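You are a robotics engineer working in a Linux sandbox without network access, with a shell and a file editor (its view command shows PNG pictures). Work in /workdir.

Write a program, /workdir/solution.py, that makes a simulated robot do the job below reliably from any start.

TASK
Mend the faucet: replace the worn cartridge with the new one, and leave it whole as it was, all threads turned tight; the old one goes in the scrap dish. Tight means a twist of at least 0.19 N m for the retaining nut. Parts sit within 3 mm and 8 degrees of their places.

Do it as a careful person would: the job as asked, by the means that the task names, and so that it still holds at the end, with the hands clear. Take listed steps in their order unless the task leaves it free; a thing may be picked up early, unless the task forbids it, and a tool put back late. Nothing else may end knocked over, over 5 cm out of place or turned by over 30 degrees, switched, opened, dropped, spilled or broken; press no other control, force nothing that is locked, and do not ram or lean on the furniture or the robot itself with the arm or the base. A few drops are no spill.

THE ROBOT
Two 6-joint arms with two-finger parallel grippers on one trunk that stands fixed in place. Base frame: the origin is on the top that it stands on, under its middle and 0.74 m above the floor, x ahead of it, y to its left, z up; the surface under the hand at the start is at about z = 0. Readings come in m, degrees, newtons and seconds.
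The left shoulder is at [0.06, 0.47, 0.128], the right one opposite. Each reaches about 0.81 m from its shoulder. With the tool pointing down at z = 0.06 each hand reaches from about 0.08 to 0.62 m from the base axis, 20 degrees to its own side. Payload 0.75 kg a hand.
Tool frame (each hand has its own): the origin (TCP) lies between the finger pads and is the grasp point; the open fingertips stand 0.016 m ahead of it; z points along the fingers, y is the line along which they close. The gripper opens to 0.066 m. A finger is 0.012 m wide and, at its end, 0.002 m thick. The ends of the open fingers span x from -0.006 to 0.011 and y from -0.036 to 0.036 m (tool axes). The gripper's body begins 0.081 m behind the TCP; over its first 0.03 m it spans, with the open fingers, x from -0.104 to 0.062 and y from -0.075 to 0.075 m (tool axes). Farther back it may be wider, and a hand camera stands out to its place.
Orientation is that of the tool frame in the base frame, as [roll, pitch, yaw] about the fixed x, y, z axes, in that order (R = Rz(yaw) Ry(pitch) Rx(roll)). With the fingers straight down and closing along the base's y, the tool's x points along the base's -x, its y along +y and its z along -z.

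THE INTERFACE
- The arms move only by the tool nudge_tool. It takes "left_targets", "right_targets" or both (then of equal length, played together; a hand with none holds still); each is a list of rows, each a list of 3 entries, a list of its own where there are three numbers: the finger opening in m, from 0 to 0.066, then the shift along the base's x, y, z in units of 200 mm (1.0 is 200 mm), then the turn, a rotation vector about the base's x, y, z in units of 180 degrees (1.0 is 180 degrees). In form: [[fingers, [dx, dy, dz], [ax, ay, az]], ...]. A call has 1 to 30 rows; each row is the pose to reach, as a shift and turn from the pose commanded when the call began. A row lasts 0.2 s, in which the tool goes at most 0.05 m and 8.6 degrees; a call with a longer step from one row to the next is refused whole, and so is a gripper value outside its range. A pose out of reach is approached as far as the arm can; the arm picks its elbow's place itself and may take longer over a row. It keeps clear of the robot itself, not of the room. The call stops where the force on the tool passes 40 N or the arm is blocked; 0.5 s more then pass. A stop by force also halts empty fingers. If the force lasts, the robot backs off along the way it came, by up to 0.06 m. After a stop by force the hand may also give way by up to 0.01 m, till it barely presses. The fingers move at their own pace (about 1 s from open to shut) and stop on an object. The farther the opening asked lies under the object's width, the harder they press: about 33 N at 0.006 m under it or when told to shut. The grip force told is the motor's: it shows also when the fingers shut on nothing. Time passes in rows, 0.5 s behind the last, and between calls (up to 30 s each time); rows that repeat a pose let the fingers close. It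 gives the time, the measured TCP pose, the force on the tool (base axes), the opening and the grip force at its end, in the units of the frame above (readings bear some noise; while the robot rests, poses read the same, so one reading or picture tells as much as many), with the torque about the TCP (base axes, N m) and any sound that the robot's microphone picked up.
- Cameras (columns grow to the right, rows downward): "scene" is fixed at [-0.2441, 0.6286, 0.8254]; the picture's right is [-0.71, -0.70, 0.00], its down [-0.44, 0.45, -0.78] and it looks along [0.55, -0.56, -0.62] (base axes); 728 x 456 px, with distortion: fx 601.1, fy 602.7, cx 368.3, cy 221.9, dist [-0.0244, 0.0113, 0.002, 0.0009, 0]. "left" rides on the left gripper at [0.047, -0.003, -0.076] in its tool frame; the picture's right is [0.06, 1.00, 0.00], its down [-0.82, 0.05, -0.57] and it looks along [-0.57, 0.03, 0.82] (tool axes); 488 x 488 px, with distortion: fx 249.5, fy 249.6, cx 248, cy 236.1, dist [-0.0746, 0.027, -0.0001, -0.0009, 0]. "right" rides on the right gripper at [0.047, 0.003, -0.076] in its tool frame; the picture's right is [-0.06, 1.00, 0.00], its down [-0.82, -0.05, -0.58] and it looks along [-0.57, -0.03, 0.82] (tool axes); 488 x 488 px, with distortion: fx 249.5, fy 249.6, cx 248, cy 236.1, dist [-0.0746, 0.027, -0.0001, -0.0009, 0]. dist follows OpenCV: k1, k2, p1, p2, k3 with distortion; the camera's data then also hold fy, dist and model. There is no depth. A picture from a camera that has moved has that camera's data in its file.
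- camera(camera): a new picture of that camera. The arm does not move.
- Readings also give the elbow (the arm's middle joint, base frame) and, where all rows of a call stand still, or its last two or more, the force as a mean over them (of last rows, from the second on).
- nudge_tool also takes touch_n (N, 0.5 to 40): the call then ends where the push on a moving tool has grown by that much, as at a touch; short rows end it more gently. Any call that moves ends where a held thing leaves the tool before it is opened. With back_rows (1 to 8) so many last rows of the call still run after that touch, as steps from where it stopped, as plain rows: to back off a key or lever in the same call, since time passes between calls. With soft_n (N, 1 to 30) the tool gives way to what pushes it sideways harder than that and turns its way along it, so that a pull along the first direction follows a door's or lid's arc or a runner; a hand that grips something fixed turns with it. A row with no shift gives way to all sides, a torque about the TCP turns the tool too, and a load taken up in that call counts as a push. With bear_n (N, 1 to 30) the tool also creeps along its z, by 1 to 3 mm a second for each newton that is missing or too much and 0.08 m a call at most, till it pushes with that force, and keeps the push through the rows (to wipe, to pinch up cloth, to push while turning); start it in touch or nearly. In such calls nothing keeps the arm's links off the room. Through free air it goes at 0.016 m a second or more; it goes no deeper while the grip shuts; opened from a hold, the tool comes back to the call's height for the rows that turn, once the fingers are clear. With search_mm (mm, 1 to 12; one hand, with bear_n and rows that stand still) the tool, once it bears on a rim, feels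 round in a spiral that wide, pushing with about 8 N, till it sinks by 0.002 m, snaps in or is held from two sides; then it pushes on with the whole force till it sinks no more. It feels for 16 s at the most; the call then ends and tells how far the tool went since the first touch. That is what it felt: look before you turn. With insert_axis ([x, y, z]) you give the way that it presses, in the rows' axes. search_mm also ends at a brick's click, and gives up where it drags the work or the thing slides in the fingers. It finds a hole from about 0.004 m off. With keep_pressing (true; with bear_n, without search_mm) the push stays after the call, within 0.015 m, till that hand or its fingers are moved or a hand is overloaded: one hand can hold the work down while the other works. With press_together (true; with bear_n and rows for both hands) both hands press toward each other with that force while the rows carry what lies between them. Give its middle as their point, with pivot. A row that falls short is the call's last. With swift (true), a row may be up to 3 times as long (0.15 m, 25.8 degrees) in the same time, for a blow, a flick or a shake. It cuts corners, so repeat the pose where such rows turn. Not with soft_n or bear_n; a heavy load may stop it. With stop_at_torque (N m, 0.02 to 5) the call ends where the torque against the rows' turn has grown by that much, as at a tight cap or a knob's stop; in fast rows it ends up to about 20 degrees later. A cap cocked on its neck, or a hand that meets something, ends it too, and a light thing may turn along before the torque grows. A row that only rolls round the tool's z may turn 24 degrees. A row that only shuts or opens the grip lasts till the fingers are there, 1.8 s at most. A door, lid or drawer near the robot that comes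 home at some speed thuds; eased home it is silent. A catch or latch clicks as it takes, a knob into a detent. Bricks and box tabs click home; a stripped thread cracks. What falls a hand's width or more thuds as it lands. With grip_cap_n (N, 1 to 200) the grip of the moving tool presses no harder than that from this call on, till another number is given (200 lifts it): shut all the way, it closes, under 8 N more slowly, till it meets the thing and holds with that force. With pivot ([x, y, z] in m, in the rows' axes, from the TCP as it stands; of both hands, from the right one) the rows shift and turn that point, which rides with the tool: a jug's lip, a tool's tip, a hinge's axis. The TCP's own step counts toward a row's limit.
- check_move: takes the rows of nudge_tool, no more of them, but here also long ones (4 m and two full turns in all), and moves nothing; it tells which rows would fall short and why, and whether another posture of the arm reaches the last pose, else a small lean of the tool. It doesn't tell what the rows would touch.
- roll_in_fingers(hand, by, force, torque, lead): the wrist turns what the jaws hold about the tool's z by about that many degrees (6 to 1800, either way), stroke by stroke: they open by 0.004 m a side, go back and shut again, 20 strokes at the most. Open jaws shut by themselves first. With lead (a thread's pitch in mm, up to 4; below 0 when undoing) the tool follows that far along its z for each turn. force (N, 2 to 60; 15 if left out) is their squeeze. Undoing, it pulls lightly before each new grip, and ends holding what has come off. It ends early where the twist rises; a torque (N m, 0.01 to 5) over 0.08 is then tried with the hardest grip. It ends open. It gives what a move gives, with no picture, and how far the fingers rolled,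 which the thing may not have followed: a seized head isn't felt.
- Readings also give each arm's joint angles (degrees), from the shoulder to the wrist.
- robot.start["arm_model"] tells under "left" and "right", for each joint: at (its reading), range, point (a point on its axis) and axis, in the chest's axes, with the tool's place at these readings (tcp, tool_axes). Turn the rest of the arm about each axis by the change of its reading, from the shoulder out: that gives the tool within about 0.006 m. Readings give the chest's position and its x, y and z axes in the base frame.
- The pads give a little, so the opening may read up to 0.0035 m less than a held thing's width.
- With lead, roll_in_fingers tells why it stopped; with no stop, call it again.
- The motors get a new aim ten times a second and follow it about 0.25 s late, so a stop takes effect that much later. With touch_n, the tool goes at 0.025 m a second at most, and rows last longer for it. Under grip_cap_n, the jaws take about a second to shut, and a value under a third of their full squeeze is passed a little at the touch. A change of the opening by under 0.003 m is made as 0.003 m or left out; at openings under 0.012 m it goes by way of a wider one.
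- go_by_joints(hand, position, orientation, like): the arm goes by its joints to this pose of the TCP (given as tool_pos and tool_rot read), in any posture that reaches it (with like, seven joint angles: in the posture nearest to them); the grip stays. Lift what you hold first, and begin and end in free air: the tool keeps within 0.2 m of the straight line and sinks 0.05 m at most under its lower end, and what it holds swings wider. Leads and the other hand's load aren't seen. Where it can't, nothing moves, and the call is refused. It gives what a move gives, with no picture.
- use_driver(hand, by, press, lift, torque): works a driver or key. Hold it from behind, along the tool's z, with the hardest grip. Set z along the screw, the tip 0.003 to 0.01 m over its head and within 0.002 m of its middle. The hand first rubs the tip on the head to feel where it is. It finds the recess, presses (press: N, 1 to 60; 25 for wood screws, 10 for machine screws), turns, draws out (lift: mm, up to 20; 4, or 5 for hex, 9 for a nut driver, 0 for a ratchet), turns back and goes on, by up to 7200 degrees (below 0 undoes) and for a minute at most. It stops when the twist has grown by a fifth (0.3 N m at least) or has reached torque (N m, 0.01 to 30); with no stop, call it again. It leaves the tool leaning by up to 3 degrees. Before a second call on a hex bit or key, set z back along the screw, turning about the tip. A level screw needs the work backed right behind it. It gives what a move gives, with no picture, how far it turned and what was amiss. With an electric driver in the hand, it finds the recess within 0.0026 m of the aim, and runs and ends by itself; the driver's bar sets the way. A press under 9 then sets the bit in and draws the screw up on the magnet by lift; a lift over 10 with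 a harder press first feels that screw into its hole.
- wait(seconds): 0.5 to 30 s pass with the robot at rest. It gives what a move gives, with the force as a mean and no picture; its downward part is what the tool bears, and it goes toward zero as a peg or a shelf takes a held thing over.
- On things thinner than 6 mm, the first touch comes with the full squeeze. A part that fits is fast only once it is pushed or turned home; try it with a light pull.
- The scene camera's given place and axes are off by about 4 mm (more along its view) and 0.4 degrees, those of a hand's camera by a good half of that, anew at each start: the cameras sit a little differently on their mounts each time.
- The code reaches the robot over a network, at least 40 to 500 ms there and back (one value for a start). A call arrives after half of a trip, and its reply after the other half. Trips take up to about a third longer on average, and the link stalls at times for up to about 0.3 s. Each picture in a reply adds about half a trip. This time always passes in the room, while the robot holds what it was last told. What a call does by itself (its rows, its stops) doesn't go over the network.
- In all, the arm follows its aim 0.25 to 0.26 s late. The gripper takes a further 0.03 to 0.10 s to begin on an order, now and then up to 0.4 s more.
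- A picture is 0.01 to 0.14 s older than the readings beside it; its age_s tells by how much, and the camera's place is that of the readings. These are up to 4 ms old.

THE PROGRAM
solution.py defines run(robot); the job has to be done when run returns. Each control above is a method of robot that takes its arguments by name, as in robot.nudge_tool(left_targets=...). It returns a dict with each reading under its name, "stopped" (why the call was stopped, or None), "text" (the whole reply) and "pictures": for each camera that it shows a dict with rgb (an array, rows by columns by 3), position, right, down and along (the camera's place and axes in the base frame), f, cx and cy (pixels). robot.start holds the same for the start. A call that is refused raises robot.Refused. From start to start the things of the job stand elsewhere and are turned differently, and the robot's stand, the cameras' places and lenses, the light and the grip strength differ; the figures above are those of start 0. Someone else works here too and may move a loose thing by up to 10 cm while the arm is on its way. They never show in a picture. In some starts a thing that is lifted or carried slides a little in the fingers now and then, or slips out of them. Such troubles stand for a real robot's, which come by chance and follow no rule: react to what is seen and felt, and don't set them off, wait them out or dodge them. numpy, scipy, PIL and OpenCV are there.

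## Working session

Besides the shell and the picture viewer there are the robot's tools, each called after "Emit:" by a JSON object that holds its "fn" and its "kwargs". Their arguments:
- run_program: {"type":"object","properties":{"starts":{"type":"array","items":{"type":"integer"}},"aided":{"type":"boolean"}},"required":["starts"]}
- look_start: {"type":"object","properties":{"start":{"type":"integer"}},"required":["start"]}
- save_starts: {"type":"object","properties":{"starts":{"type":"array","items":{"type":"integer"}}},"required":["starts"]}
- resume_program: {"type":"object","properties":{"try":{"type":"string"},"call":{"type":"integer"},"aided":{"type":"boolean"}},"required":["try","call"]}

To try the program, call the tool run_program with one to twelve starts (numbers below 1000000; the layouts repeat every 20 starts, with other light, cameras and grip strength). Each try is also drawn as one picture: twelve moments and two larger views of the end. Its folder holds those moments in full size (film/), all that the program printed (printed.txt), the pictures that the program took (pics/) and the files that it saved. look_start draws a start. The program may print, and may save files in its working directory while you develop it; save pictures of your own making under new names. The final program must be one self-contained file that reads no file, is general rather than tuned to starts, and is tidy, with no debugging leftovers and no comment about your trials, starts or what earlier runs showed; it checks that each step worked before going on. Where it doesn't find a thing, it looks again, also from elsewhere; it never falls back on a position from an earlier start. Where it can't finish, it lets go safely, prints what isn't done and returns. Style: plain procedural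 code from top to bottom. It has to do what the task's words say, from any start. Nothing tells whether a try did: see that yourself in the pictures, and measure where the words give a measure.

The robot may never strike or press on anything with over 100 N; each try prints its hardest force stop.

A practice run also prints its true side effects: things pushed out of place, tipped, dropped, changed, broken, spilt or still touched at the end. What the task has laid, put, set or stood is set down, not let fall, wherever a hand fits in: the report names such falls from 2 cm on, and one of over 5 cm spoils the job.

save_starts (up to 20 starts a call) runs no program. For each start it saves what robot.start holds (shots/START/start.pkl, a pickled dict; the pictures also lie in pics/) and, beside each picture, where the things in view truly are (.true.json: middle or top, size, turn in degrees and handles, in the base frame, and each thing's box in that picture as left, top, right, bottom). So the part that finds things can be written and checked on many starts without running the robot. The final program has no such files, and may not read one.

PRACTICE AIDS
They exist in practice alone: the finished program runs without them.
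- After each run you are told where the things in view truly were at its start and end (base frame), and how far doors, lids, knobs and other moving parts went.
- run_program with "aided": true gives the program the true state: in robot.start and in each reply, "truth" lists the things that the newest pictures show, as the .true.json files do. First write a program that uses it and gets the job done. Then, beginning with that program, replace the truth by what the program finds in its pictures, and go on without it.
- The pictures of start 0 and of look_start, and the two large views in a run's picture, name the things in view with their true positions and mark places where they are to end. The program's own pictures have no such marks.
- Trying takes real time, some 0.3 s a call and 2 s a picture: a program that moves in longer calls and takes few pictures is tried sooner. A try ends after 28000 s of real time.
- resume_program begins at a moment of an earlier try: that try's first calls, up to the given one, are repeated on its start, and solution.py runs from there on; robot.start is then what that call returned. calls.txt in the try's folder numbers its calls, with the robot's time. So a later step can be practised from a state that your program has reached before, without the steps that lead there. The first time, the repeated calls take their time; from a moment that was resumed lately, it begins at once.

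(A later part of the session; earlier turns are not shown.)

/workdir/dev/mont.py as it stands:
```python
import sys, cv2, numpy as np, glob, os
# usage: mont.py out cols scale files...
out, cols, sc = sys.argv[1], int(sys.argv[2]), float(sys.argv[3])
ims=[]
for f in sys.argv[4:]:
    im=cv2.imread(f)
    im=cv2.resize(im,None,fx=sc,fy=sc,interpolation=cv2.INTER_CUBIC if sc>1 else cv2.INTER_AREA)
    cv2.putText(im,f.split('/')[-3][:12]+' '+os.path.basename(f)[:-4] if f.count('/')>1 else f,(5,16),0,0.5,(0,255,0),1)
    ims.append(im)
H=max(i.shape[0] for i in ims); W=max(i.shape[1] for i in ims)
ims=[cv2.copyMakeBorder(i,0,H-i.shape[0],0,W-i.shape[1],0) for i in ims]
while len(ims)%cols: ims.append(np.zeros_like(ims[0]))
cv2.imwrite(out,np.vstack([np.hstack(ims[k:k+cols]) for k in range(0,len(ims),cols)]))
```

View /workdir/v/a.png

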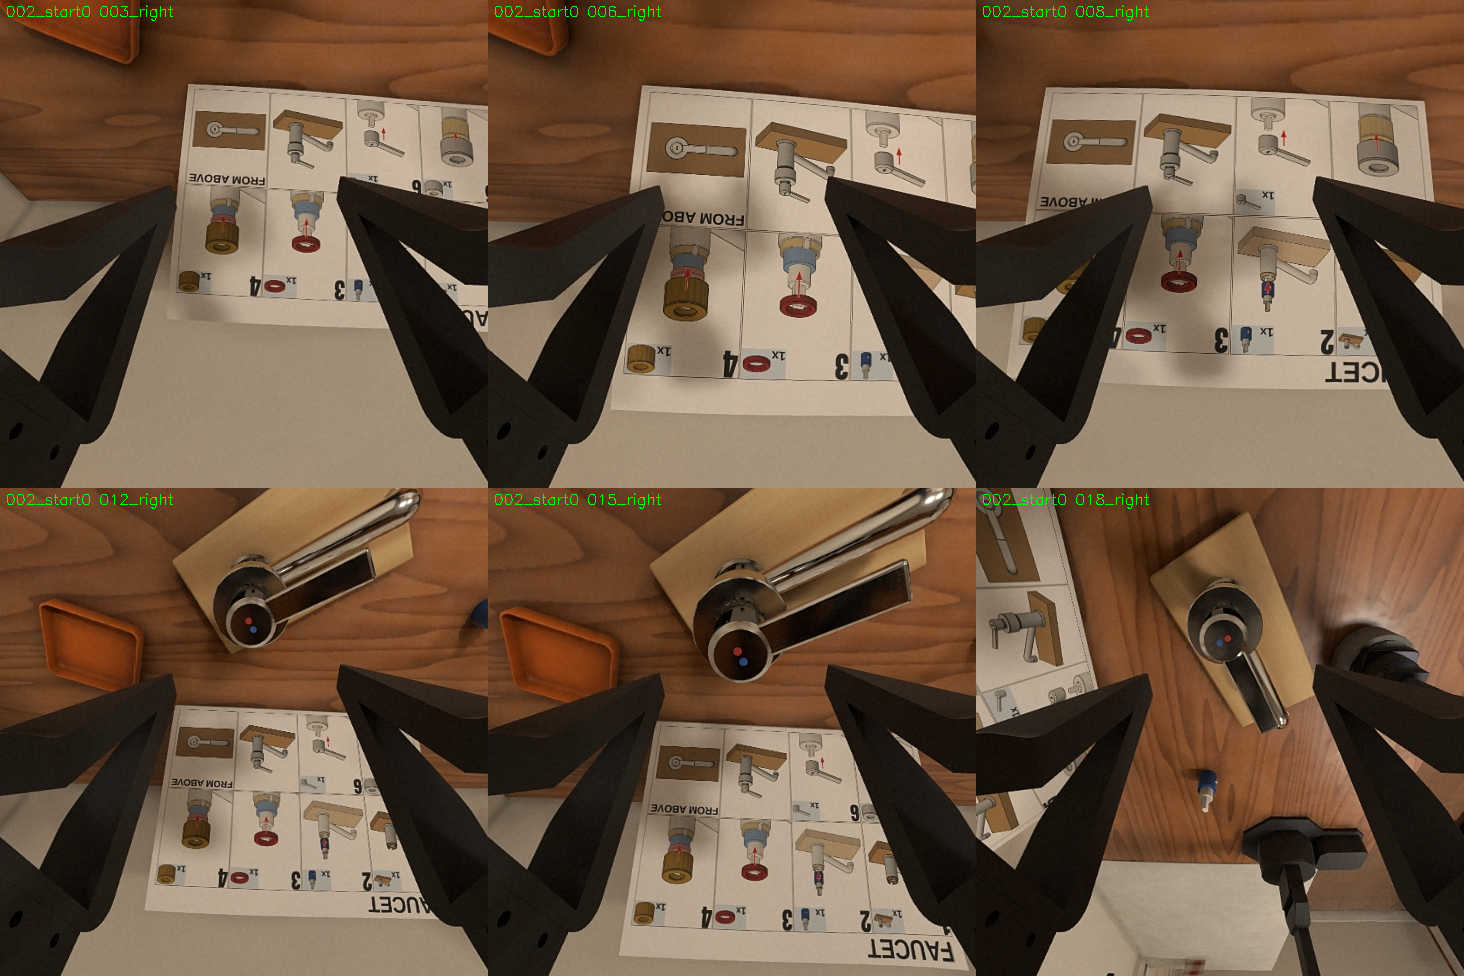

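View /workdir/v/b.png

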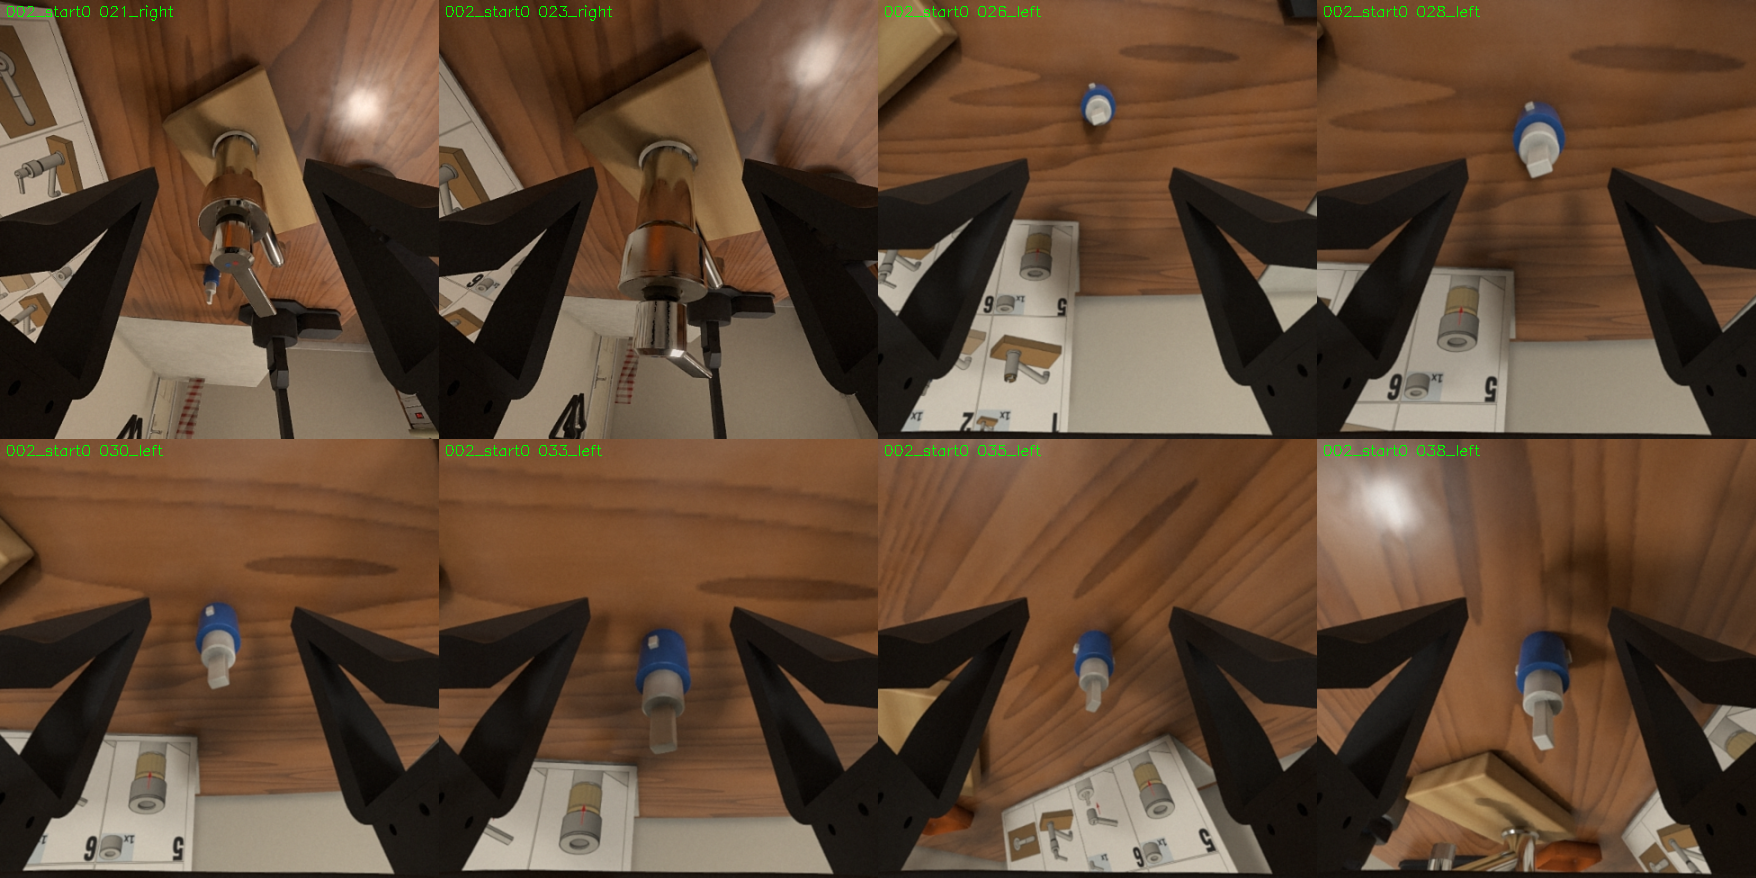

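```bash
cd /workdir; cat > dev/crop.py <<'EOF'
import sys, cv2, numpy as np, os
# usage: crop.py out cols size file:cx:cy:half ...
out, cols, size = sys.argv[1], int(sys.argv[2]), int(sys.argv[3])
ims=[]
for a in sys.argv[4:]:
    p=a.split(':'); f=p[0]; cx,cy,h=map(float,p[1:4]); im=cv2.imread(f)
    s=size/(2*h)
    M=np.array([[s,0,size/2-s*cx],[0,s,size/2-s*cy]])
    o=cv2.warpAffine(im,M,(size,size),flags=cv2.INTER_CUBIC)
    if len(p)>4: o=(255*(o/255.)**float(p[4])).astype(np.uint8)
    cv2.putText(o,os.path.basename(f)[:-4],(5,16),0,0.5,(0,255,0),1)
    ims.append(o)
while len(ims)%cols: ims.append(np.zeros_like(ims[0]))
cv2.imwrite(out,np.vstack([np.hstack(ims[k:k+cols]) for k in range(0,len(ims),cols)]))
EOF
P=runs/002_start0/pics
python3 dev/crop.py v/a.png 3 500 $P/015_right.png:260:130:80:0.7 $P/023_right.png:255:320:100:0.7 $P/038_left.png:250:280:80:0.7 $P/006_right.png:255:270:90 $P/008_right.png:290:260:60 $P/008_right.png:350:145:90
```

```text
(no output)
```

View /workdir/v/a.png

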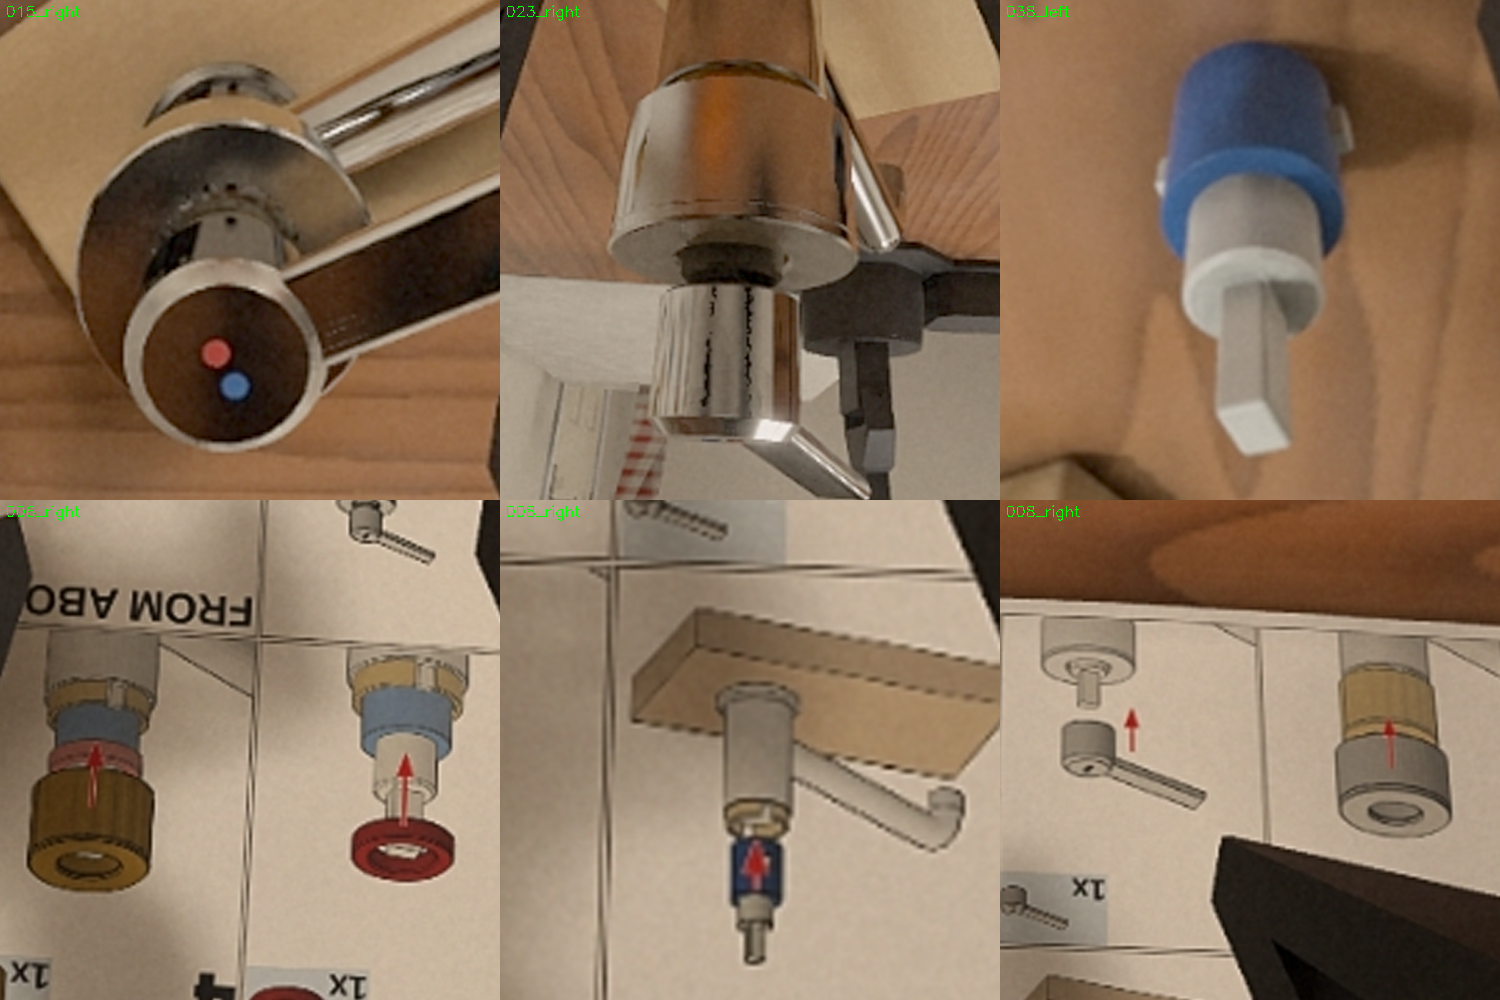

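```bash
cd /workdir; cat > dev/geo.py <<'EOF'
import numpy as np, json, cv2
from scipy.spatial.transform import Rotation as Rot
def load(path):
    c=json.load(open(path[:-4]+'.json')); c['bgr']=cv2.imread(path); c['rgb']=c['bgr'][:,:,::-1].copy()
    return c
def camR(c):
    R=np.array([c['right'],c['down'],c['along']]).T
    u,s,v=np.linalg.svd(R); return u@v
def K(c): return np.array([[c['f'],0,c['cx']],[0,c['fy'],c['cy']],[0,0,1.]])
def proj(c,P,R=None,t=None):
    R=camR(c) if R is None else R; t=np.array(c['position']) if t is None else t
    q=(np.atleast_2d(P)-t)@R
    x=q[:,0]/q[:,2]; y=q[:,1]/q[:,2]; k1,k2,p1,p2,k3=c['dist']; r=x*x+y*y; g=1+k1*r+k2*r*r+k3*r**3
    return np.c_[c['f']*(x*g+2*p1*x*y+p2*(r+2*x*x))+c['cx'], c['fy']*(y*g+p1*(r+2*y*y)+2*p2*x*y)+c['cy']]
def circle(c,r,n=48):
    a=np.linspace(0,2*np.pi,n); return np.array(c)+r*np.c_[np.cos(a),np.sin(a),0*a]
def rz(d): return Rot.from_euler('z',d,degrees=True).as_matrix()
EOF
cat > dev/t1.py <<'EOF'
import sys; sys.path.insert(0,'dev')
from geo import *
ims=[]
for n in ['012_right','015_right','018_right','021_right','023_right','016_scene']:
    c=load(f'runs/002_start0/pics/{n}.png'); im=c['bgr'].copy()
    def line(P,col): 
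        cv2.polylines(im,[np.round(proj(c,P)*16).astype(np.int32)],False,col,1,cv2.LINE_AA,4)
    for z in (0,0.025):
        B=np.array([[1,1],[1,-1],[-1,-1],[-1,1],[1,1]])*[0.12,0.065]
        B=np.c_[B,np.full(5,z)]@rz(-61).T+[0.183,-0.034,0]
        line(np.vstack([np.linspace(B[i],B[i+1],10) for i in range(4)]),(0,255,0))
    line(circle([0.207,-0.078,0.208],0.016),(0,255,255)); line(circle([0.207,-0.078,0.16],0.0295),(0,255,255))
    if 'scene' in n: im=cv2.resize(im[190:385,350:545],(488,488),interpolation=cv2.INTER_CUBIC)
    ims.append(im)
cv2.imwrite('v/a.png',np.vstack([np.hstack(ims[:3]),np.hstack(ims[3:])]))
EOF
python3 dev/t1.py
```

```text
(no output)
```

View /workdir/v/a.png

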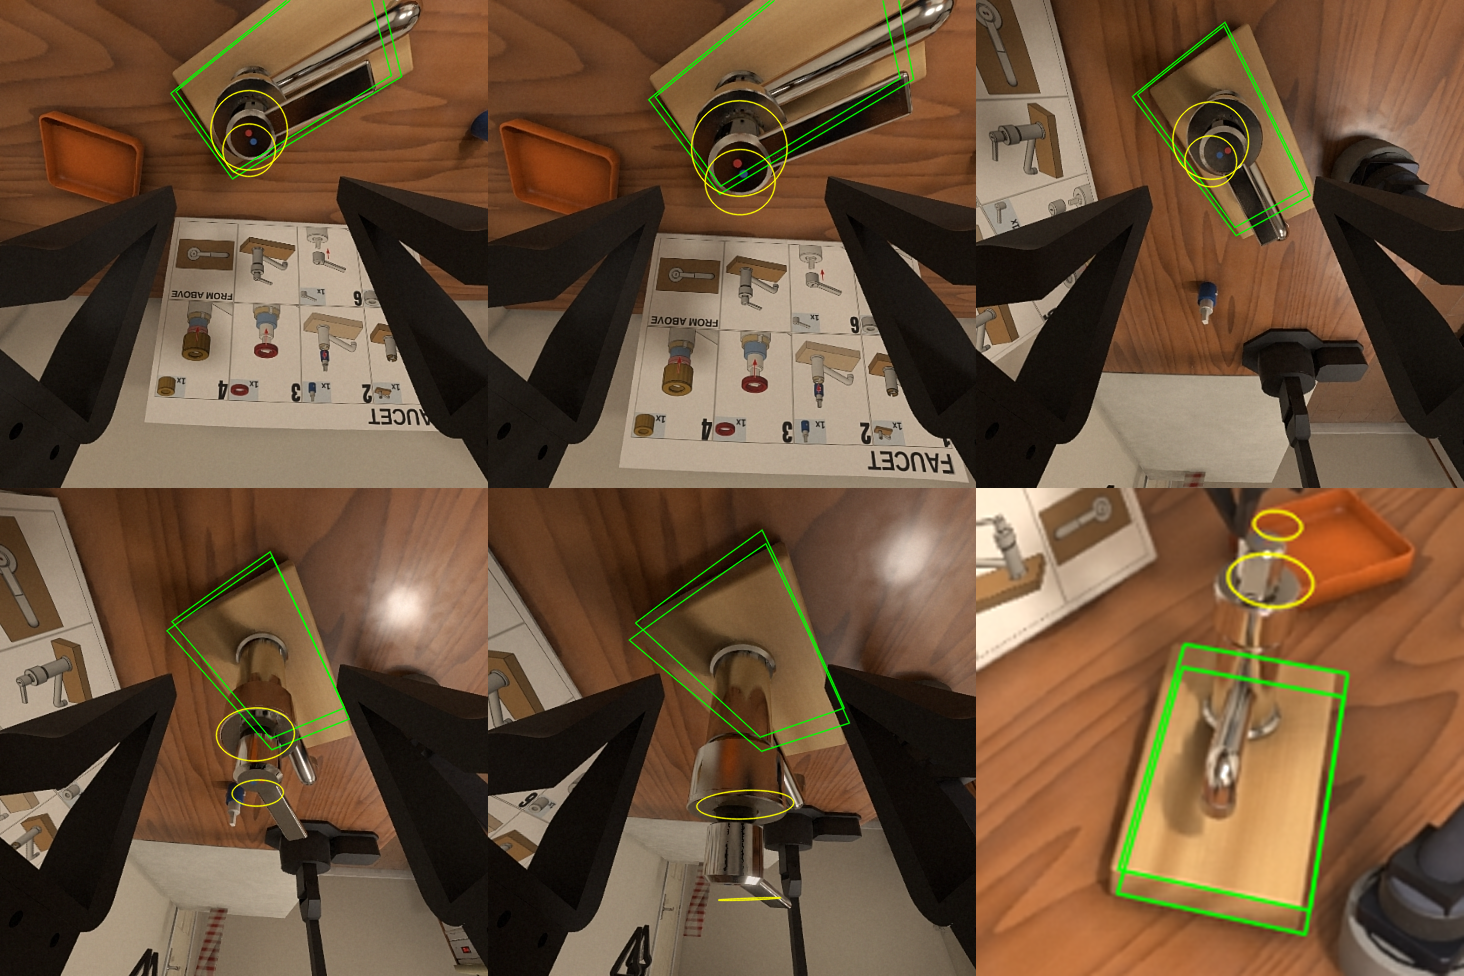

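```bash
cd /workdir; cat > dev/lab.py <<'EOF'
import numpy as np, pickle
from scipy.spatial.transform import Rotation as Rot
def rot(r,h): return Rot.from_euler('xyz', r[h+'_tool_rot'], degrees=True)
def pos(r,h): return np.array(r[h+'_tool_pos'])
def down(yaw=0,pitch=0,roll=0): return Rot.from_euler('z',yaw,degrees=True)*Rot.from_euler('y',-pitch,degrees=True)*Rot.from_euler('x',roll,degrees=True)*Rot.from_euler('xyz',[180,0,180],degrees=True)
class Lab:
    def __init__(s,robot):
        s.robot=robot; s.r=robot.start; s.log=[('start',{},robot.start)]; s.w={h:s.r[h+'_width'] for h in('left','right')}
    def call(s,name,**k):
        r=getattr(s.robot,name)(**k); s.log.append((name,k,r))
        if 'clock' in r and name!='check_move': s.r=r
        return r
    def show(s,h,tag=''):
        r=s.r; print(tag,h,r[h+'_tool_pos'],r[h+'_tool_rot'],'F',r[h+'_ft_force'],'M',r[h+'_moment'],'w',r[h+'_width'],r[h+'_grip_force'],r['stopped'],r['clock'],s.extra(r))
    def extra(s,r):
        return [l for l in r['text'].split('\n') if not l.startswith(('clock','left_','right_','chest','right joints','left joints'))]
    def rel(s,h,d=(0,0,0),a=(0,0,0),w=None,step=0.03,astep=7,hold=0,n=None,quiet=False,**k):
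        if w is not None: s.w[h]=w
        d=np.array(d,float); a=np.array(a,float)
        n=n or int(max(1,np.ceil(np.linalg.norm(d)/step),np.ceil(np.linalg.norm(a)/astep)))
        rows=[[s.w[h],list(d*(i+1)/n/0.2),list(a*(i+1)/n/180)] for i in range(n)]
        rows+=[rows[-1]]*hold
        r=s.call('nudge_tool',**{h+'_targets':rows},**k)
        if not quiet: s.show(h,'rel %s %s %s'%(np.round(d,4),np.round(a,1),k or ''))
        return r
    def move(s,h,p,R=None,**k):
        r=s.r; d=np.array(p)-pos(r,h); a=(R*rot(r,h).inv()).as_rotvec(degrees=True) if R is not None else np.zeros(3)
        return s.rel(h,d,a,**k)
    def pic(s,c): return s.call('camera',camera=c)
    def truth(s,r=None,names=None):
        for t in (r or s.log[-1][2]).get('truth',[]):
            if 'centre' in t and (names is None or any(n in t['name'] for n in names)): print('    ',t['name'],t['centre'],t['size'],t['yaw'],t['tilt'],t['foot_top_z'])
    def save(s): pickle.dump(s.log,open('log.pkl','wb'))
EOF
cat > solution.py <<'EOF'
import sys; sys.path.insert(0,'/workdir/dev')
from lab import *
def run(robot):
    L=Lab(robot); h='right'
    T={t['name']:t for t in robot.start['truth']}
    c=np.array(T['chrome shroud']['centre'])
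    rng=np.random.default_rng(1)
    L.move(h,[0.25,-0.3,0.27],down(0),quiet=True); L.pic(h)
    for i in range(44):
        if i<24:
            p=np.array([c[0],c[1],0])+[rng.uniform(-0.02,0.06),rng.uniform(-0.08,0.03),rng.uniform(0.245,0.27)]
            R=down(rng.uniform(-10,130),rng.uniform(-12,12),rng.uniform(-8,8))
        else:
            p=np.array([rng.uniform(0.17,0.36),rng.uniform(-0.36,-0.24),rng.uniform(0.08,0.2)])
            R=down(rng.uniform(-10,100),rng.uniform(-12,12),rng.uniform(-8,8))
        if i==24: L.move(h,[0.25,-0.3,0.27],down(0),quiet=True)
        L.move(h,p,R,quiet=True); L.pic(h)
        if i%4==0:
            L.rel(h,rng.normal(size=3)*0.003,rng.normal(size=3)*1.5,quiet=True); L.pic(h)
    L.pic('scene')
    L.save()
EOF
```

```text
(no output)
```

Emit:
{"fn": "run_program", "kwargs": {"starts": [0,5], "aided": true}}

```text
start 0: the program ran to its end; ended at 164 s after 114 calls; force stops 0; side effects: none; picture: runs/003_start0/film.png
truly, at the start (base frame, m): faucet body middle [0.183, -0.034, 0.065], turned -61.0 degrees; new cartridge middle [0.241, 0.24, 0.042], turned -70.0 degrees; chrome shroud middle [0.207, -0.078, 0.143], turned -61.0 degrees; faucet handle middle [0.193, -0.053, 0.189], turned -61.0 degrees; scrap dish top [0.297, -0.31, 0.004], turned -111.0 degrees; scrap dish middle [0.297, -0.31, 0.014], turned -111.0 degrees
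truly, at the end (base frame, m): faucet body middle [0.183, -0.034, 0.065], turned -61.0 degrees; new cartridge middle [0.241, 0.24, 0.042], turned -70.0 degrees; chrome shroud middle [0.207, -0.078, 0.143], turned -61.0 degrees; faucet handle middle [0.193, -0.053, 0.189], turned -61.0 degrees; scrap dish top [0.297, -0.31, 0.004], turned -111.0 degrees; scrap dish middle [0.297, -0.31, 0.014], turned -111.0 degrees; faucet leaflet middle [0.505, -0.005, 0.133], turned -93.0 degrees

start 5: the program ran to its end; ended at 112 s after 114 calls; force stops 0; side effects: none; picture: runs/003_start5/film.png
truly, at the start (base frame, m): faucet body middle [0.2, -0.072, 0.065], turned -69.0 degrees; new cartridge middle [0.281, 0.153, 0.042], turned -69.0 degrees; chrome shroud middle [0.219, -0.118, 0.143], turned -69.0 degrees; faucet handle middle [0.208, -0.091, 0.189], turned -69.0 degrees; scrap dish top [0.259, -0.388, 0.004], turned -70.0 degrees; scrap dish middle [0.259, -0.388, 0.014], turned -70.0 degrees; faucet leaflet middle [0.49, -0.059, 0.133], turned -95.0 degrees
truly, at the end (base frame, m): faucet body middle [0.2, -0.072, 0.065], turned -69.0 degrees; new cartridge middle [0.281, 0.153, 0.042], turned -69.0 degrees; chrome shroud middle [0.219, -0.118, 0.143], turned -69.0 degrees; faucet handle middle [0.208, -0.091, 0.189], turned -69.0 degrees; scrap dish middle [0.259, -0.388, 0.014], turned -70.0 degrees; faucet leaflet middle [0.49, -0.059, 0.133], turned -95.0 degrees
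```

```bash
cd /workdir; ls runs; df -h . | tail -1
```

```text
002_start0
003_start0
003_start5
/dev/vda        252G  1.6G   80G   2% /
```

```bash
cd /workdir; python3 dev/mont.py v/a.png 6 0.55 $(ls runs/003_start5/pics/*right.png | awk 'NR%2==0' | head -24)
```

```text
(no output)
```

View /workdir/v/a.png

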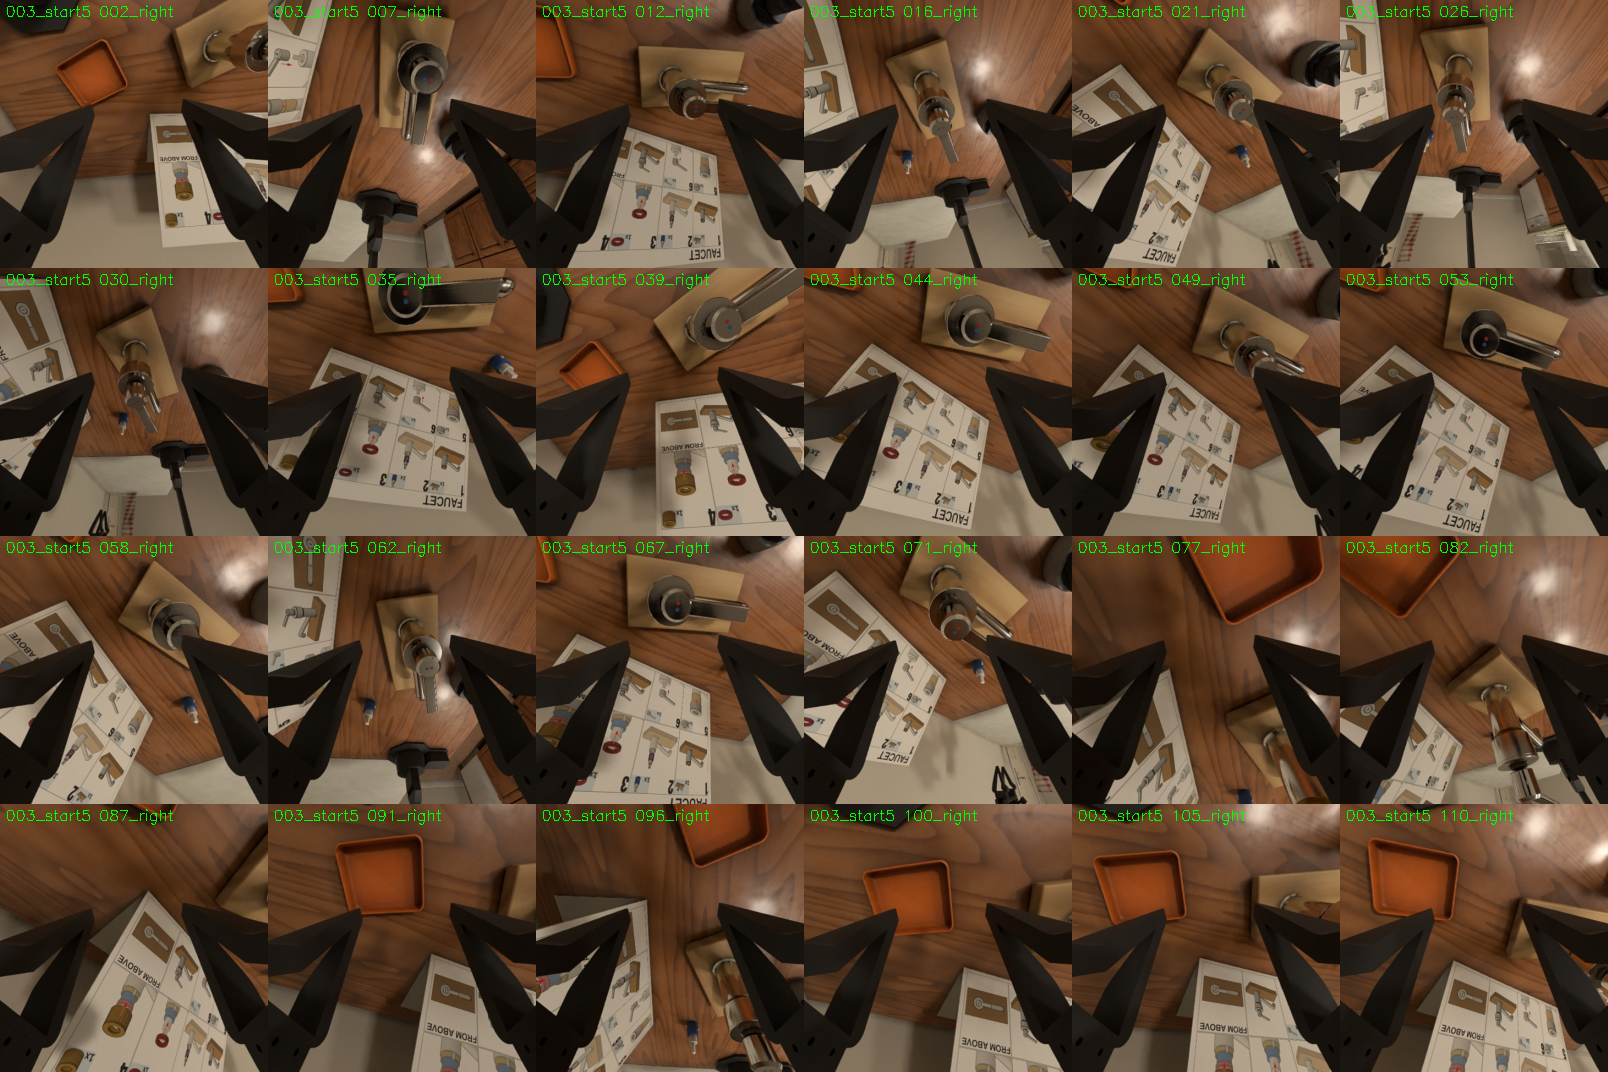

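```bash
cd /workdir; cat > dev/sfm.py <<'EOF'
import sys; sys.path.insert(0,'/workdir/dev')
from geo import *
import pickle, time
from scipy.optimize import least_squares
from scipy.sparse import lil_matrix, coo_matrix, diags
from scipy.sparse.linalg import spsolve
def views(run,h='right'):
    log=pickle.load(open(f'/workdir/runs/{run}/log.pkl','rb')); V=[]; last=None; prev=None
    for name,k,r in log:
        if 'clock' in r: prev=last; last=r
        if name=='camera' and h in r['pictures']:
            c=dict(r['pictures'][h]); c['read']=last; c['prev']=prev; V.append(c)
    return log,V
def undist(c,uv):
    return cv2.undistortPointsIter(np.asarray(uv,float).reshape(-1,1,2),K(c),np.array(c['dist'],float),None,None,(3,30,1e-9)).reshape(-1,2)
def fingermask(V):
    m=np.max([cv2.GaussianBlur(v['rgb'].max(2),(0,0),1) for v in V],0)
    med=np.median([v['rgb'].max(2) for v in V],0)
    return cv2.erode(((med>60)).astype(np.uint8),np.ones((9,9)))
if __name__=='__main__':
    run=sys.argv[1]; h=sys.argv[2] if len(sys.argv)>2 else 'right'
    log,V=views(run,h); mask=fingermask(V)
    sift=cv2.SIFT_create(contrastThreshold=0.012,enable_precise_upscale=True)
    for v in V:
        g=cv2.cvtColor(v['rgb'],cv2.COLOR_RGB2GRAY)
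        kp,d=sift.detectAndCompute(g,mask); d=np.sqrt(d/d.sum(1,keepdims=True))
        v['uv']=np.array([k.pt for k in kp]); v['xy']=undist(v,v['uv']); v['d']=d; v['R']=camR(v); v['t']=np.array(v['position'])
    print([len(v['uv']) for v in V])
    off=np.cumsum([0]+[len(v['uv']) for v in V]); par=np.arange(off[-1])
    def find(a):
        while par[a]!=a: par[a]=par[par[a]]; a=par[a]
        return a
    for i in range(len(V)):
        for j in range(i):
            a,b=V[i],V[j]; S=a['d']@b['d'].T; k=S.argmax(1); s=np.sort(S,1)[:,-2:]
            D=np.sqrt(np.maximum(2-2*s,0)); ok=(D[:,1]<0.72*D[:,0])&(S.argmax(0)[k]==np.arange(len(k)))
            ia=np.where(ok)[0]; ib=k[ia]
            if len(ia)<12: continue
            E,m=cv2.findEssentialMat(a['xy'][ia],b['xy'][ib],np.eye(3),cv2.RANSAC,0.999,0.7/250)
            if m is None or m.sum()<12: continue
            for p,q in zip(ia[m.ravel()>0],ib[m.ravel()>0]): par[find(off[i]+p)]=find(off[j]+q)
    tr={}
    for i,v in enumerate(V):
        for p in range(len(v['uv'])): tr.setdefault(find(off[i]+p),[]).append((i,p))
    obs=[];X=[]
    for t in tr.values():
        cnt=np.bincount([i for i,p in t]); t=[(i,p) for i,p in t if cnt[i]==1]
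        if len(t)<3: continue
        A=np.zeros((3,3));b=np.zeros(3)
        for i,p in t:
            d=V[i]['R']@np.r_[V[i]['xy'][p],1]; d/=np.linalg.norm(d); M=np.eye(3)-np.outer(d,d); A+=M; b+=M@V[i]['t']
        if np.linalg.eigvalsh(A)[0]/len(t)<0.002: continue
        x=np.linalg.solve(A,b)
        e=[(V[i]['R'].T@(x-V[i]['t'])) for i,p in t]
        if min(q[2] for q in e)<0.05: continue
        if max(np.linalg.norm(q[:2]/q[2]-V[i]['xy'][p]) for q,(i,p) in zip(e,t))>0.15: continue
        for i,p in t: obs.append((i,len(X),*V[i]['xy'][p]))
        X.append(x)
    obs=np.array(obs); X=np.array(X); ci=obs[:,0].astype(int); pi=obs[:,1].astype(int); xy=obs[:,2:]
    print(len(X),len(obs),np.bincount(ci))
    R=np.array([v['R'] for v in V]); t=np.array([v['t'] for v in V]); R0=R.copy(); t0=t.copy(); n=len(V)
    def skew(v): 
        Z=np.zeros(len(v)); return np.stack([np.c_[Z,-v[:,2],v[:,1]],np.c_[v[:,2],Z,-v[:,0]],np.c_[-v[:,1],v[:,0],Z]],1)
    for it in range(40):
        d=X[pi]-t[ci]; q=np.einsum('nji,nj->ni',R[ci],d); e=(q[:,:2]/q[:,2:]-xy)*250
        sc=max(0.5,8*0.8**it); w=1/np.sqrt(1+(e**2).sum(1)/sc**2)/0.3
        P=np.zeros((len(q),2,3)); P[:,0,0]=P[:,1,1]=1/q[:,2]; P[:,:,2]=-q[:,:2]/q[:,2:]**2; P*=250*w[:,None,None]
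        JX=P@R[ci].transpose(0,2,1); Jr=JX@skew(d); Jall=np.concatenate([Jr,-JX,JX],2)
        cols=np.concatenate([ci[:,None]*6+np.arange(6),6*n+pi[:,None]*3+np.arange(3)],1)
        J=coo_matrix((Jall.ravel(),(np.repeat(np.arange(2*len(q)),9),np.repeat(cols,2,0).ravel())),shape=(2*len(q),6*n+3*len(X))).tocsr()
        pw=np.r_[np.tile([1/0.1]*3+[1/0.01]*3,n),np.full(3*len(X),1.)]**2
        pe=np.r_[np.c_[Rot.from_matrix(R@R0.transpose(0,2,1)).as_rotvec(),t-t0].ravel(),np.zeros(3*len(X))]
        s=-spsolve((J.T@J+diags(pw+np.r_[np.zeros(6*n),np.full(3*len(X),100.)])).tocsc(),J.T@(e*w[:,None]).ravel()+pw*pe)
        sc_=s[:6*n].reshape(n,6); R=Rot.from_rotvec(sc_[:,:3]).as_matrix()@R; t=t+sc_[:,3:]; X=X+s[6*n:].reshape(-1,3)
    en=np.linalg.norm(e,axis=1); print('median err',np.median(en),(en<1).mean())
    good=np.bincount(pi,en<0.8)>=3
    T=X[good&(abs(X[:,2])<0.03)&(X[:,0]<0.6)]
    best=None; rng=np.random.default_rng(0)
    for _ in range(2000):
        s=T[rng.choice(len(T),3,replace=False)]; nn=np.cross(s[1]-s[0],s[2]-s[0]); nn/=np.linalg.norm(nn)+1e-12; inl=abs((T-s[0])@nn)<0.001
        if abs(nn[2])>0.98 and (best is None or inl.sum()>best.sum()): best=inl
    c=T[best].mean(0); nn=np.linalg.svd(T[best]-c)[2][2]; nn*=np.sign(nn[2]); print('plane',best.sum(),len(T),c,nn)
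    A=Rot.align_vectors([[0,0,1]],[nn])[0].as_matrix()
    X=(X-c)@A.T+[c[0],c[1],0]; t=(t-c)@A.T+[c[0],c[1],0]; R=A@R
    cnt=np.bincount(ci,en<0.8)
    np.set_printoptions(precision=2,suppress=True,linewidth=200)
    for i,v in enumerate(V):
        print(i,int(cnt[i]),np.array(v['read'][h+'_joint angles'])[[0,1,3,4,5,6]],'drot',Rot.from_matrix(R[i]@R0[i].T).as_rotvec(degrees=True),'dt',(t[i]-t0[i])*1000)
    pickle.dump(dict(R=R,t=t,X=X,cnt=cnt,ci=ci,pi=pi,xy=xy,en=en),open(f'/workdir/runs/{run}/sfm_{h}.pkl','wb'))
EOF
time python3 dev/sfm.py 003_start0
```

```text
[689, 1174, 1159, 1020, 946, 824, 1349, 1297, 988, 1241, 1185, 1097, 1100, 668, 729, 900, 851, 765, 785, 776, 942, 939, 882, 1176, 958, 1056, 1259, 1324, 916, 931, 932, 568, 476, 523, 753, 550, 591, 593, 794, 642, 779, 693, 675, 523, 774, 1045, 869, 878, 863, 300, 471, 574, 556, 902, 567, 462]
1440 9108 [103 129 122 215 237 219 193 177 258 171 154 221 213 178 241 238 165 133
 241 183 295 285 245 178 268 188 215 202 251 202 177  77  65  88  86 101
 152 144 138 152 135 124 113  49 146 199 189 187 100   0  32 161 157 202
  14]
median err 0.32144757357773385 0.7827184892402284
plane 141 549 [ 0.28372095 -0.07116588  0.00408616] [ 0.02508771 -0.01777352  0.99952724]
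0 63 [ 41.9 -18.9 101.2  -0.3  98.   41.6] drot [-2.42 -2.35  1.63] dt [-11.74   1.86  -4.97]
1 91 [ 69.4  20.8  58.8  -3.3 103.5 -53.5] drot [-0.92 -3.17  1.51] dt [-4.78  9.77 -1.15]
2 78 [ 69.6  21.   58.3  -3.2 103.5 -54. ] drot [-0.91 -3.18  1.5 ] dt [-4.82 10.01 -1.58]
3 163 [ 69.8  22.6  54.1  -0.8 112.9  14.1] drot [-0.81 -2.65  1.31] dt [-3.68  6.29 -4.13]
4 190 [63.9  0.6 82.9  5.9 93.  35.5] drot [-1.12 -3.42  1.75] dt [-4.82  4.73 -6.14]
5 171 [ 57.8  18.6  59.5  10.9 104.6  33.2] drot [-1.12 -3.15  1.3 ] dt [-6.09  3.13 -7.38]
6 142 [ 57.8   4.9  78.4   8.1 100.6 -39.8] drot [-1.02 -3.23  1.72] dt [-5.36  8.03 -3.45]
7 116 [ 57.7   4.6  79.8   8.6  99.3 -39.3] drot [-1.   -3.28  1.78] dt [-5.44  7.71 -3.3 ]
8 199 [60.8  4.2 77.8  3.1 98.2  0. ] drot [-1.37 -3.14  1.67] dt [-4.24  5.83 -3.3 ]
9 109 [ 70.2  21.6  53.4   1.5 113.4 -28.1] drot [-0.53 -2.9   1.24] dt [-4.26  9.36 -3.9 ]
10 108 [ 63.2  -4.8  88.8   6.1  89.9 -47.7] drot [-1.01 -3.8   1.74] dt [-5.26 10.03 -1.58]
11 156 [ 63.9  -8.2  93.3   0.3  86.2 -27. ] drot [-1.45 -3.72  1.77] dt [-4.43  9.44 -1.  ]
12 165 [ 64.5  -7.6  92.1  -0.4  88.9 -27.3] drot [-1.39 -3.59  1.77] dt [-4.59  9.23 -1.  ]
13 129 [62.8  6.1 76.9 -2.4 90.9 67.2] drot [-1.74 -3.    1.62] dt [-5.63  2.75 -4.85]
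14 198 [ 67.3  19.1  57.9  -7.  101.3  43.2] drot [-1.58 -3.09  1.2 ] dt [-4.78  3.85 -4.59]
15 183 [ 59.3   7.3  73.8  -0.4 103.   44.8] drot [-1.5  -2.75  1.56] dt [-6.98  3.07 -5.44]
16 116 [ 58.9   6.1  77.5   4.2 100.1  68.6] drot [-1.42 -2.64  1.66] dt [-7.27  3.09 -5.77]
17 88 [ 59.5   6.   77.7   4.1 101.5  70.9] drot [-1.26 -2.59  1.69] dt [-7.35  2.74 -5.66]
18 196 [ 64.6  15.9  61.4  -3.8 104.4  26.5] drot [-1.49 -2.92  1.32] dt [-4.6   4.39 -3.97]
19 136 [56.   8.6 75.5  6.3 96.3 55.4] drot [-1.54 -3.01  1.71] dt [-7.84  1.91 -6.63]
20 238 [60.4  0.8 83.7 -0.3 92.2 12.6] drot [-1.67 -3.22  1.83] dt [-4.61  4.6  -3.34]
21 227 [ 67.6  18.1  58.5  -1.6 105.3  24.9] drot [-1.16 -3.01  1.32] dt [-3.83  5.11 -4.32]
22 200 [ 68.2  18.3  57.9  -2.8 106.6  25.7] drot [-1.21 -2.98  1.31] dt [-4.03  5.07 -4.35]
23 129 [ 59.7  21.3  54.1   8.1 107.2 -33.5] drot [-0.96 -3.24  1.24] dt [-4.97  6.81 -3.8 ]
24 192 [ 66.   17.3  64.5  -5.8 106.4   4.8] drot [-1.29 -2.73  1.6 ] dt [-4.65  5.88 -3.  ]
25 140 [ 68.9  12.9  68.5  -3.9  95.9 -28.2] drot [-1.13 -3.44  1.59] dt [-3.39  8.63 -1.57]
26 148 [ 62.2  15.9  63.5  -3.5 108.8 -47.4] drot [-1.23 -2.71  1.51] dt [-5.92  8.66 -1.82]
27 144 [ 62.2  17.   61.3  -3.7 111.7 -44.9] drot [-1.21 -2.68  1.42] dt [-6.46  8.58 -1.97]
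28 208 [62.3 15.  65.7  6.3 99.5 30.7] drot [-1.12 -3.23  1.55] dt [-4.59  3.81 -6.35]
29 161 [ 73.   16.1  60.7  -3.  101.1  31.7] drot [-0.98 -3.33  1.34] dt [-3.    5.61 -4.45]
30 127 [69.7  1.6 86.  -5.4 82.1 11.4] drot [-1.49 -3.69  1.9 ] dt [-2.54  6.79 -1.72]
31 51 [ 39.6  -3.3 118.4 -10.7  70.8 -45.2] drot [-2.36 -1.64  3.51] dt [-8.06  7.43  0.8 ]
32 42 [ 39.6  -0.7 117.3 -11.4  71.3 -43.7] drot [-2.4  -1.57  3.57] dt [-8.15  7.63  0.99]
33 71 [ 29.  -10.3 120.2  -7.5  71.3   0.4] drot [-2.91 -1.48  3.23] dt [-11.38   0.73  -1.19]
34 53 [ 42.7 -19.9 130.    7.1  71.1 -35.2] drot [-1.99 -2.56  3.37] dt [-6.58  6.63 -0.28]
35 69 [ 42.4  -5.  119.1  -9.   68.  -31.8] drot [-2.48 -1.9   3.44] dt [-7.52  6.95  1.06]
36 114 [ 35.1  -4.8 107.1  -7.6  73.8 -11.6] drot [-3.13 -1.94  2.74] dt [-9.32  1.83 -0.12]
37 113 [ 35.2  -4.8 106.9  -8.4  73.7  -9.9] drot [-3.18 -1.95  2.74] dt [-9.52  1.75 -0.12]
38 98 [ 36.1 -13.  117.   -5.3  86.5  15.5] drot [-2.48 -1.47  2.79] dt [-10.75   2.7   -1.56]
39 104 [ 35.8 -30.1 133.8   3.3  72.7   0.2] drot [-2.76 -2.37  2.93] dt [-9.51  3.71 -1.71]
40 90 [ 42.9  -4.2 104.6 -11.4  83.3 -48.2] drot [-2.57 -1.97  2.69] dt [-8.32  6.9   0.77]
41 93 [ 37.8 -19.7 124.6  -3.   82.3  17.9] drot [-2.47 -1.97  2.88] dt [-11.21   3.03  -2.48]
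42 88 [ 39.8 -18.8 124.6  -3.6  83.5  21.4] drot [-2.33 -1.82  2.93] dt [-10.52   3.37  -2.43]
43 19 [ 27.3  -5.5 117.2   1.7  79.7  33.5] drot [-2.32 -1.68  3.29] dt [-16.08  -0.9   -5.22]
44 104 [ 34.3 -11.7 112.9   7.6  90.4  10.8] drot [-1.99 -1.98  2.71] dt [-10.88   1.6   -4.71]
45 134 [ 45.1 -27.2 122.4  -1.9  89.3 -13.7] drot [-2.15 -2.37  2.43] dt [-8.05  6.43 -1.51]
46 144 [ 34.8 -16.1 115.9   6.1  90.3  -1.4] drot [-2.11 -2.14  2.62] dt [-10.53   2.85  -3.94]
47 138 [ 36.7 -15.2 115.7   6.5  90.9   1.1] drot [-1.96 -2.01  2.67] dt [-9.41  3.17 -3.6 ]
48 73 [ 19.2 -20.2 120.8  10.6  77.2 -59.6] drot [-3.13 -2.15  2.6 ] dt [-12.05   4.2   -1.01]
49 0 [ 31.5 -15.3 135.6  -6.7  49.8  37.7] drot [-1.02 -1.44  0.  ] dt [-3.71  2.63 -0.48]
50 23 [ 27.8   0.8 101.9   0.4  86.4  30.4] drot [-2.42 -1.53  2.78] dt [-14.82  -2.62  -3.54]
51 120 [ 33.  -12.6 121.    8.6  71.   -6.1] drot [-2.49 -2.43  3.15] dt [-9.93  1.74 -3.71]
52 119 [ 33.  -12.6 121.1   8.7  70.7  -8.9] drot [-2.5  -2.33  3.15] dt [-9.77  1.8  -2.99]
53 148 [ 47.8 -26.6 123.2  -4.7  79.9 -11. ] drot [-2.42 -2.82  2.5 ] dt [-7.89  6.54 -1.12]
54 11 [ 57.8 -24.  139.5  -9.2  71.5 -35.8] drot [-1.21 -2.28  3.79] dt [-6.46 11.09  1.02]Traceback (most recent call last):
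  File "/workdir/dev/sfm.py", line 88, in <module>
    print(i,int(cnt[i]),np.array(v['read'][h+'_joint angles'])[[0,1,3,4,5,6]],'drot',Rot.from_matrix(R[i]@R0[i].T).as_rotvec(degrees=True),'dt',(t[i]-t0[i])*1000)
                ~~~^^^
IndexError: index 55 is out of bounds for axis 0 with size 55

real	1m22.910s
user	1m40.213s
sys	0m1.950s
```

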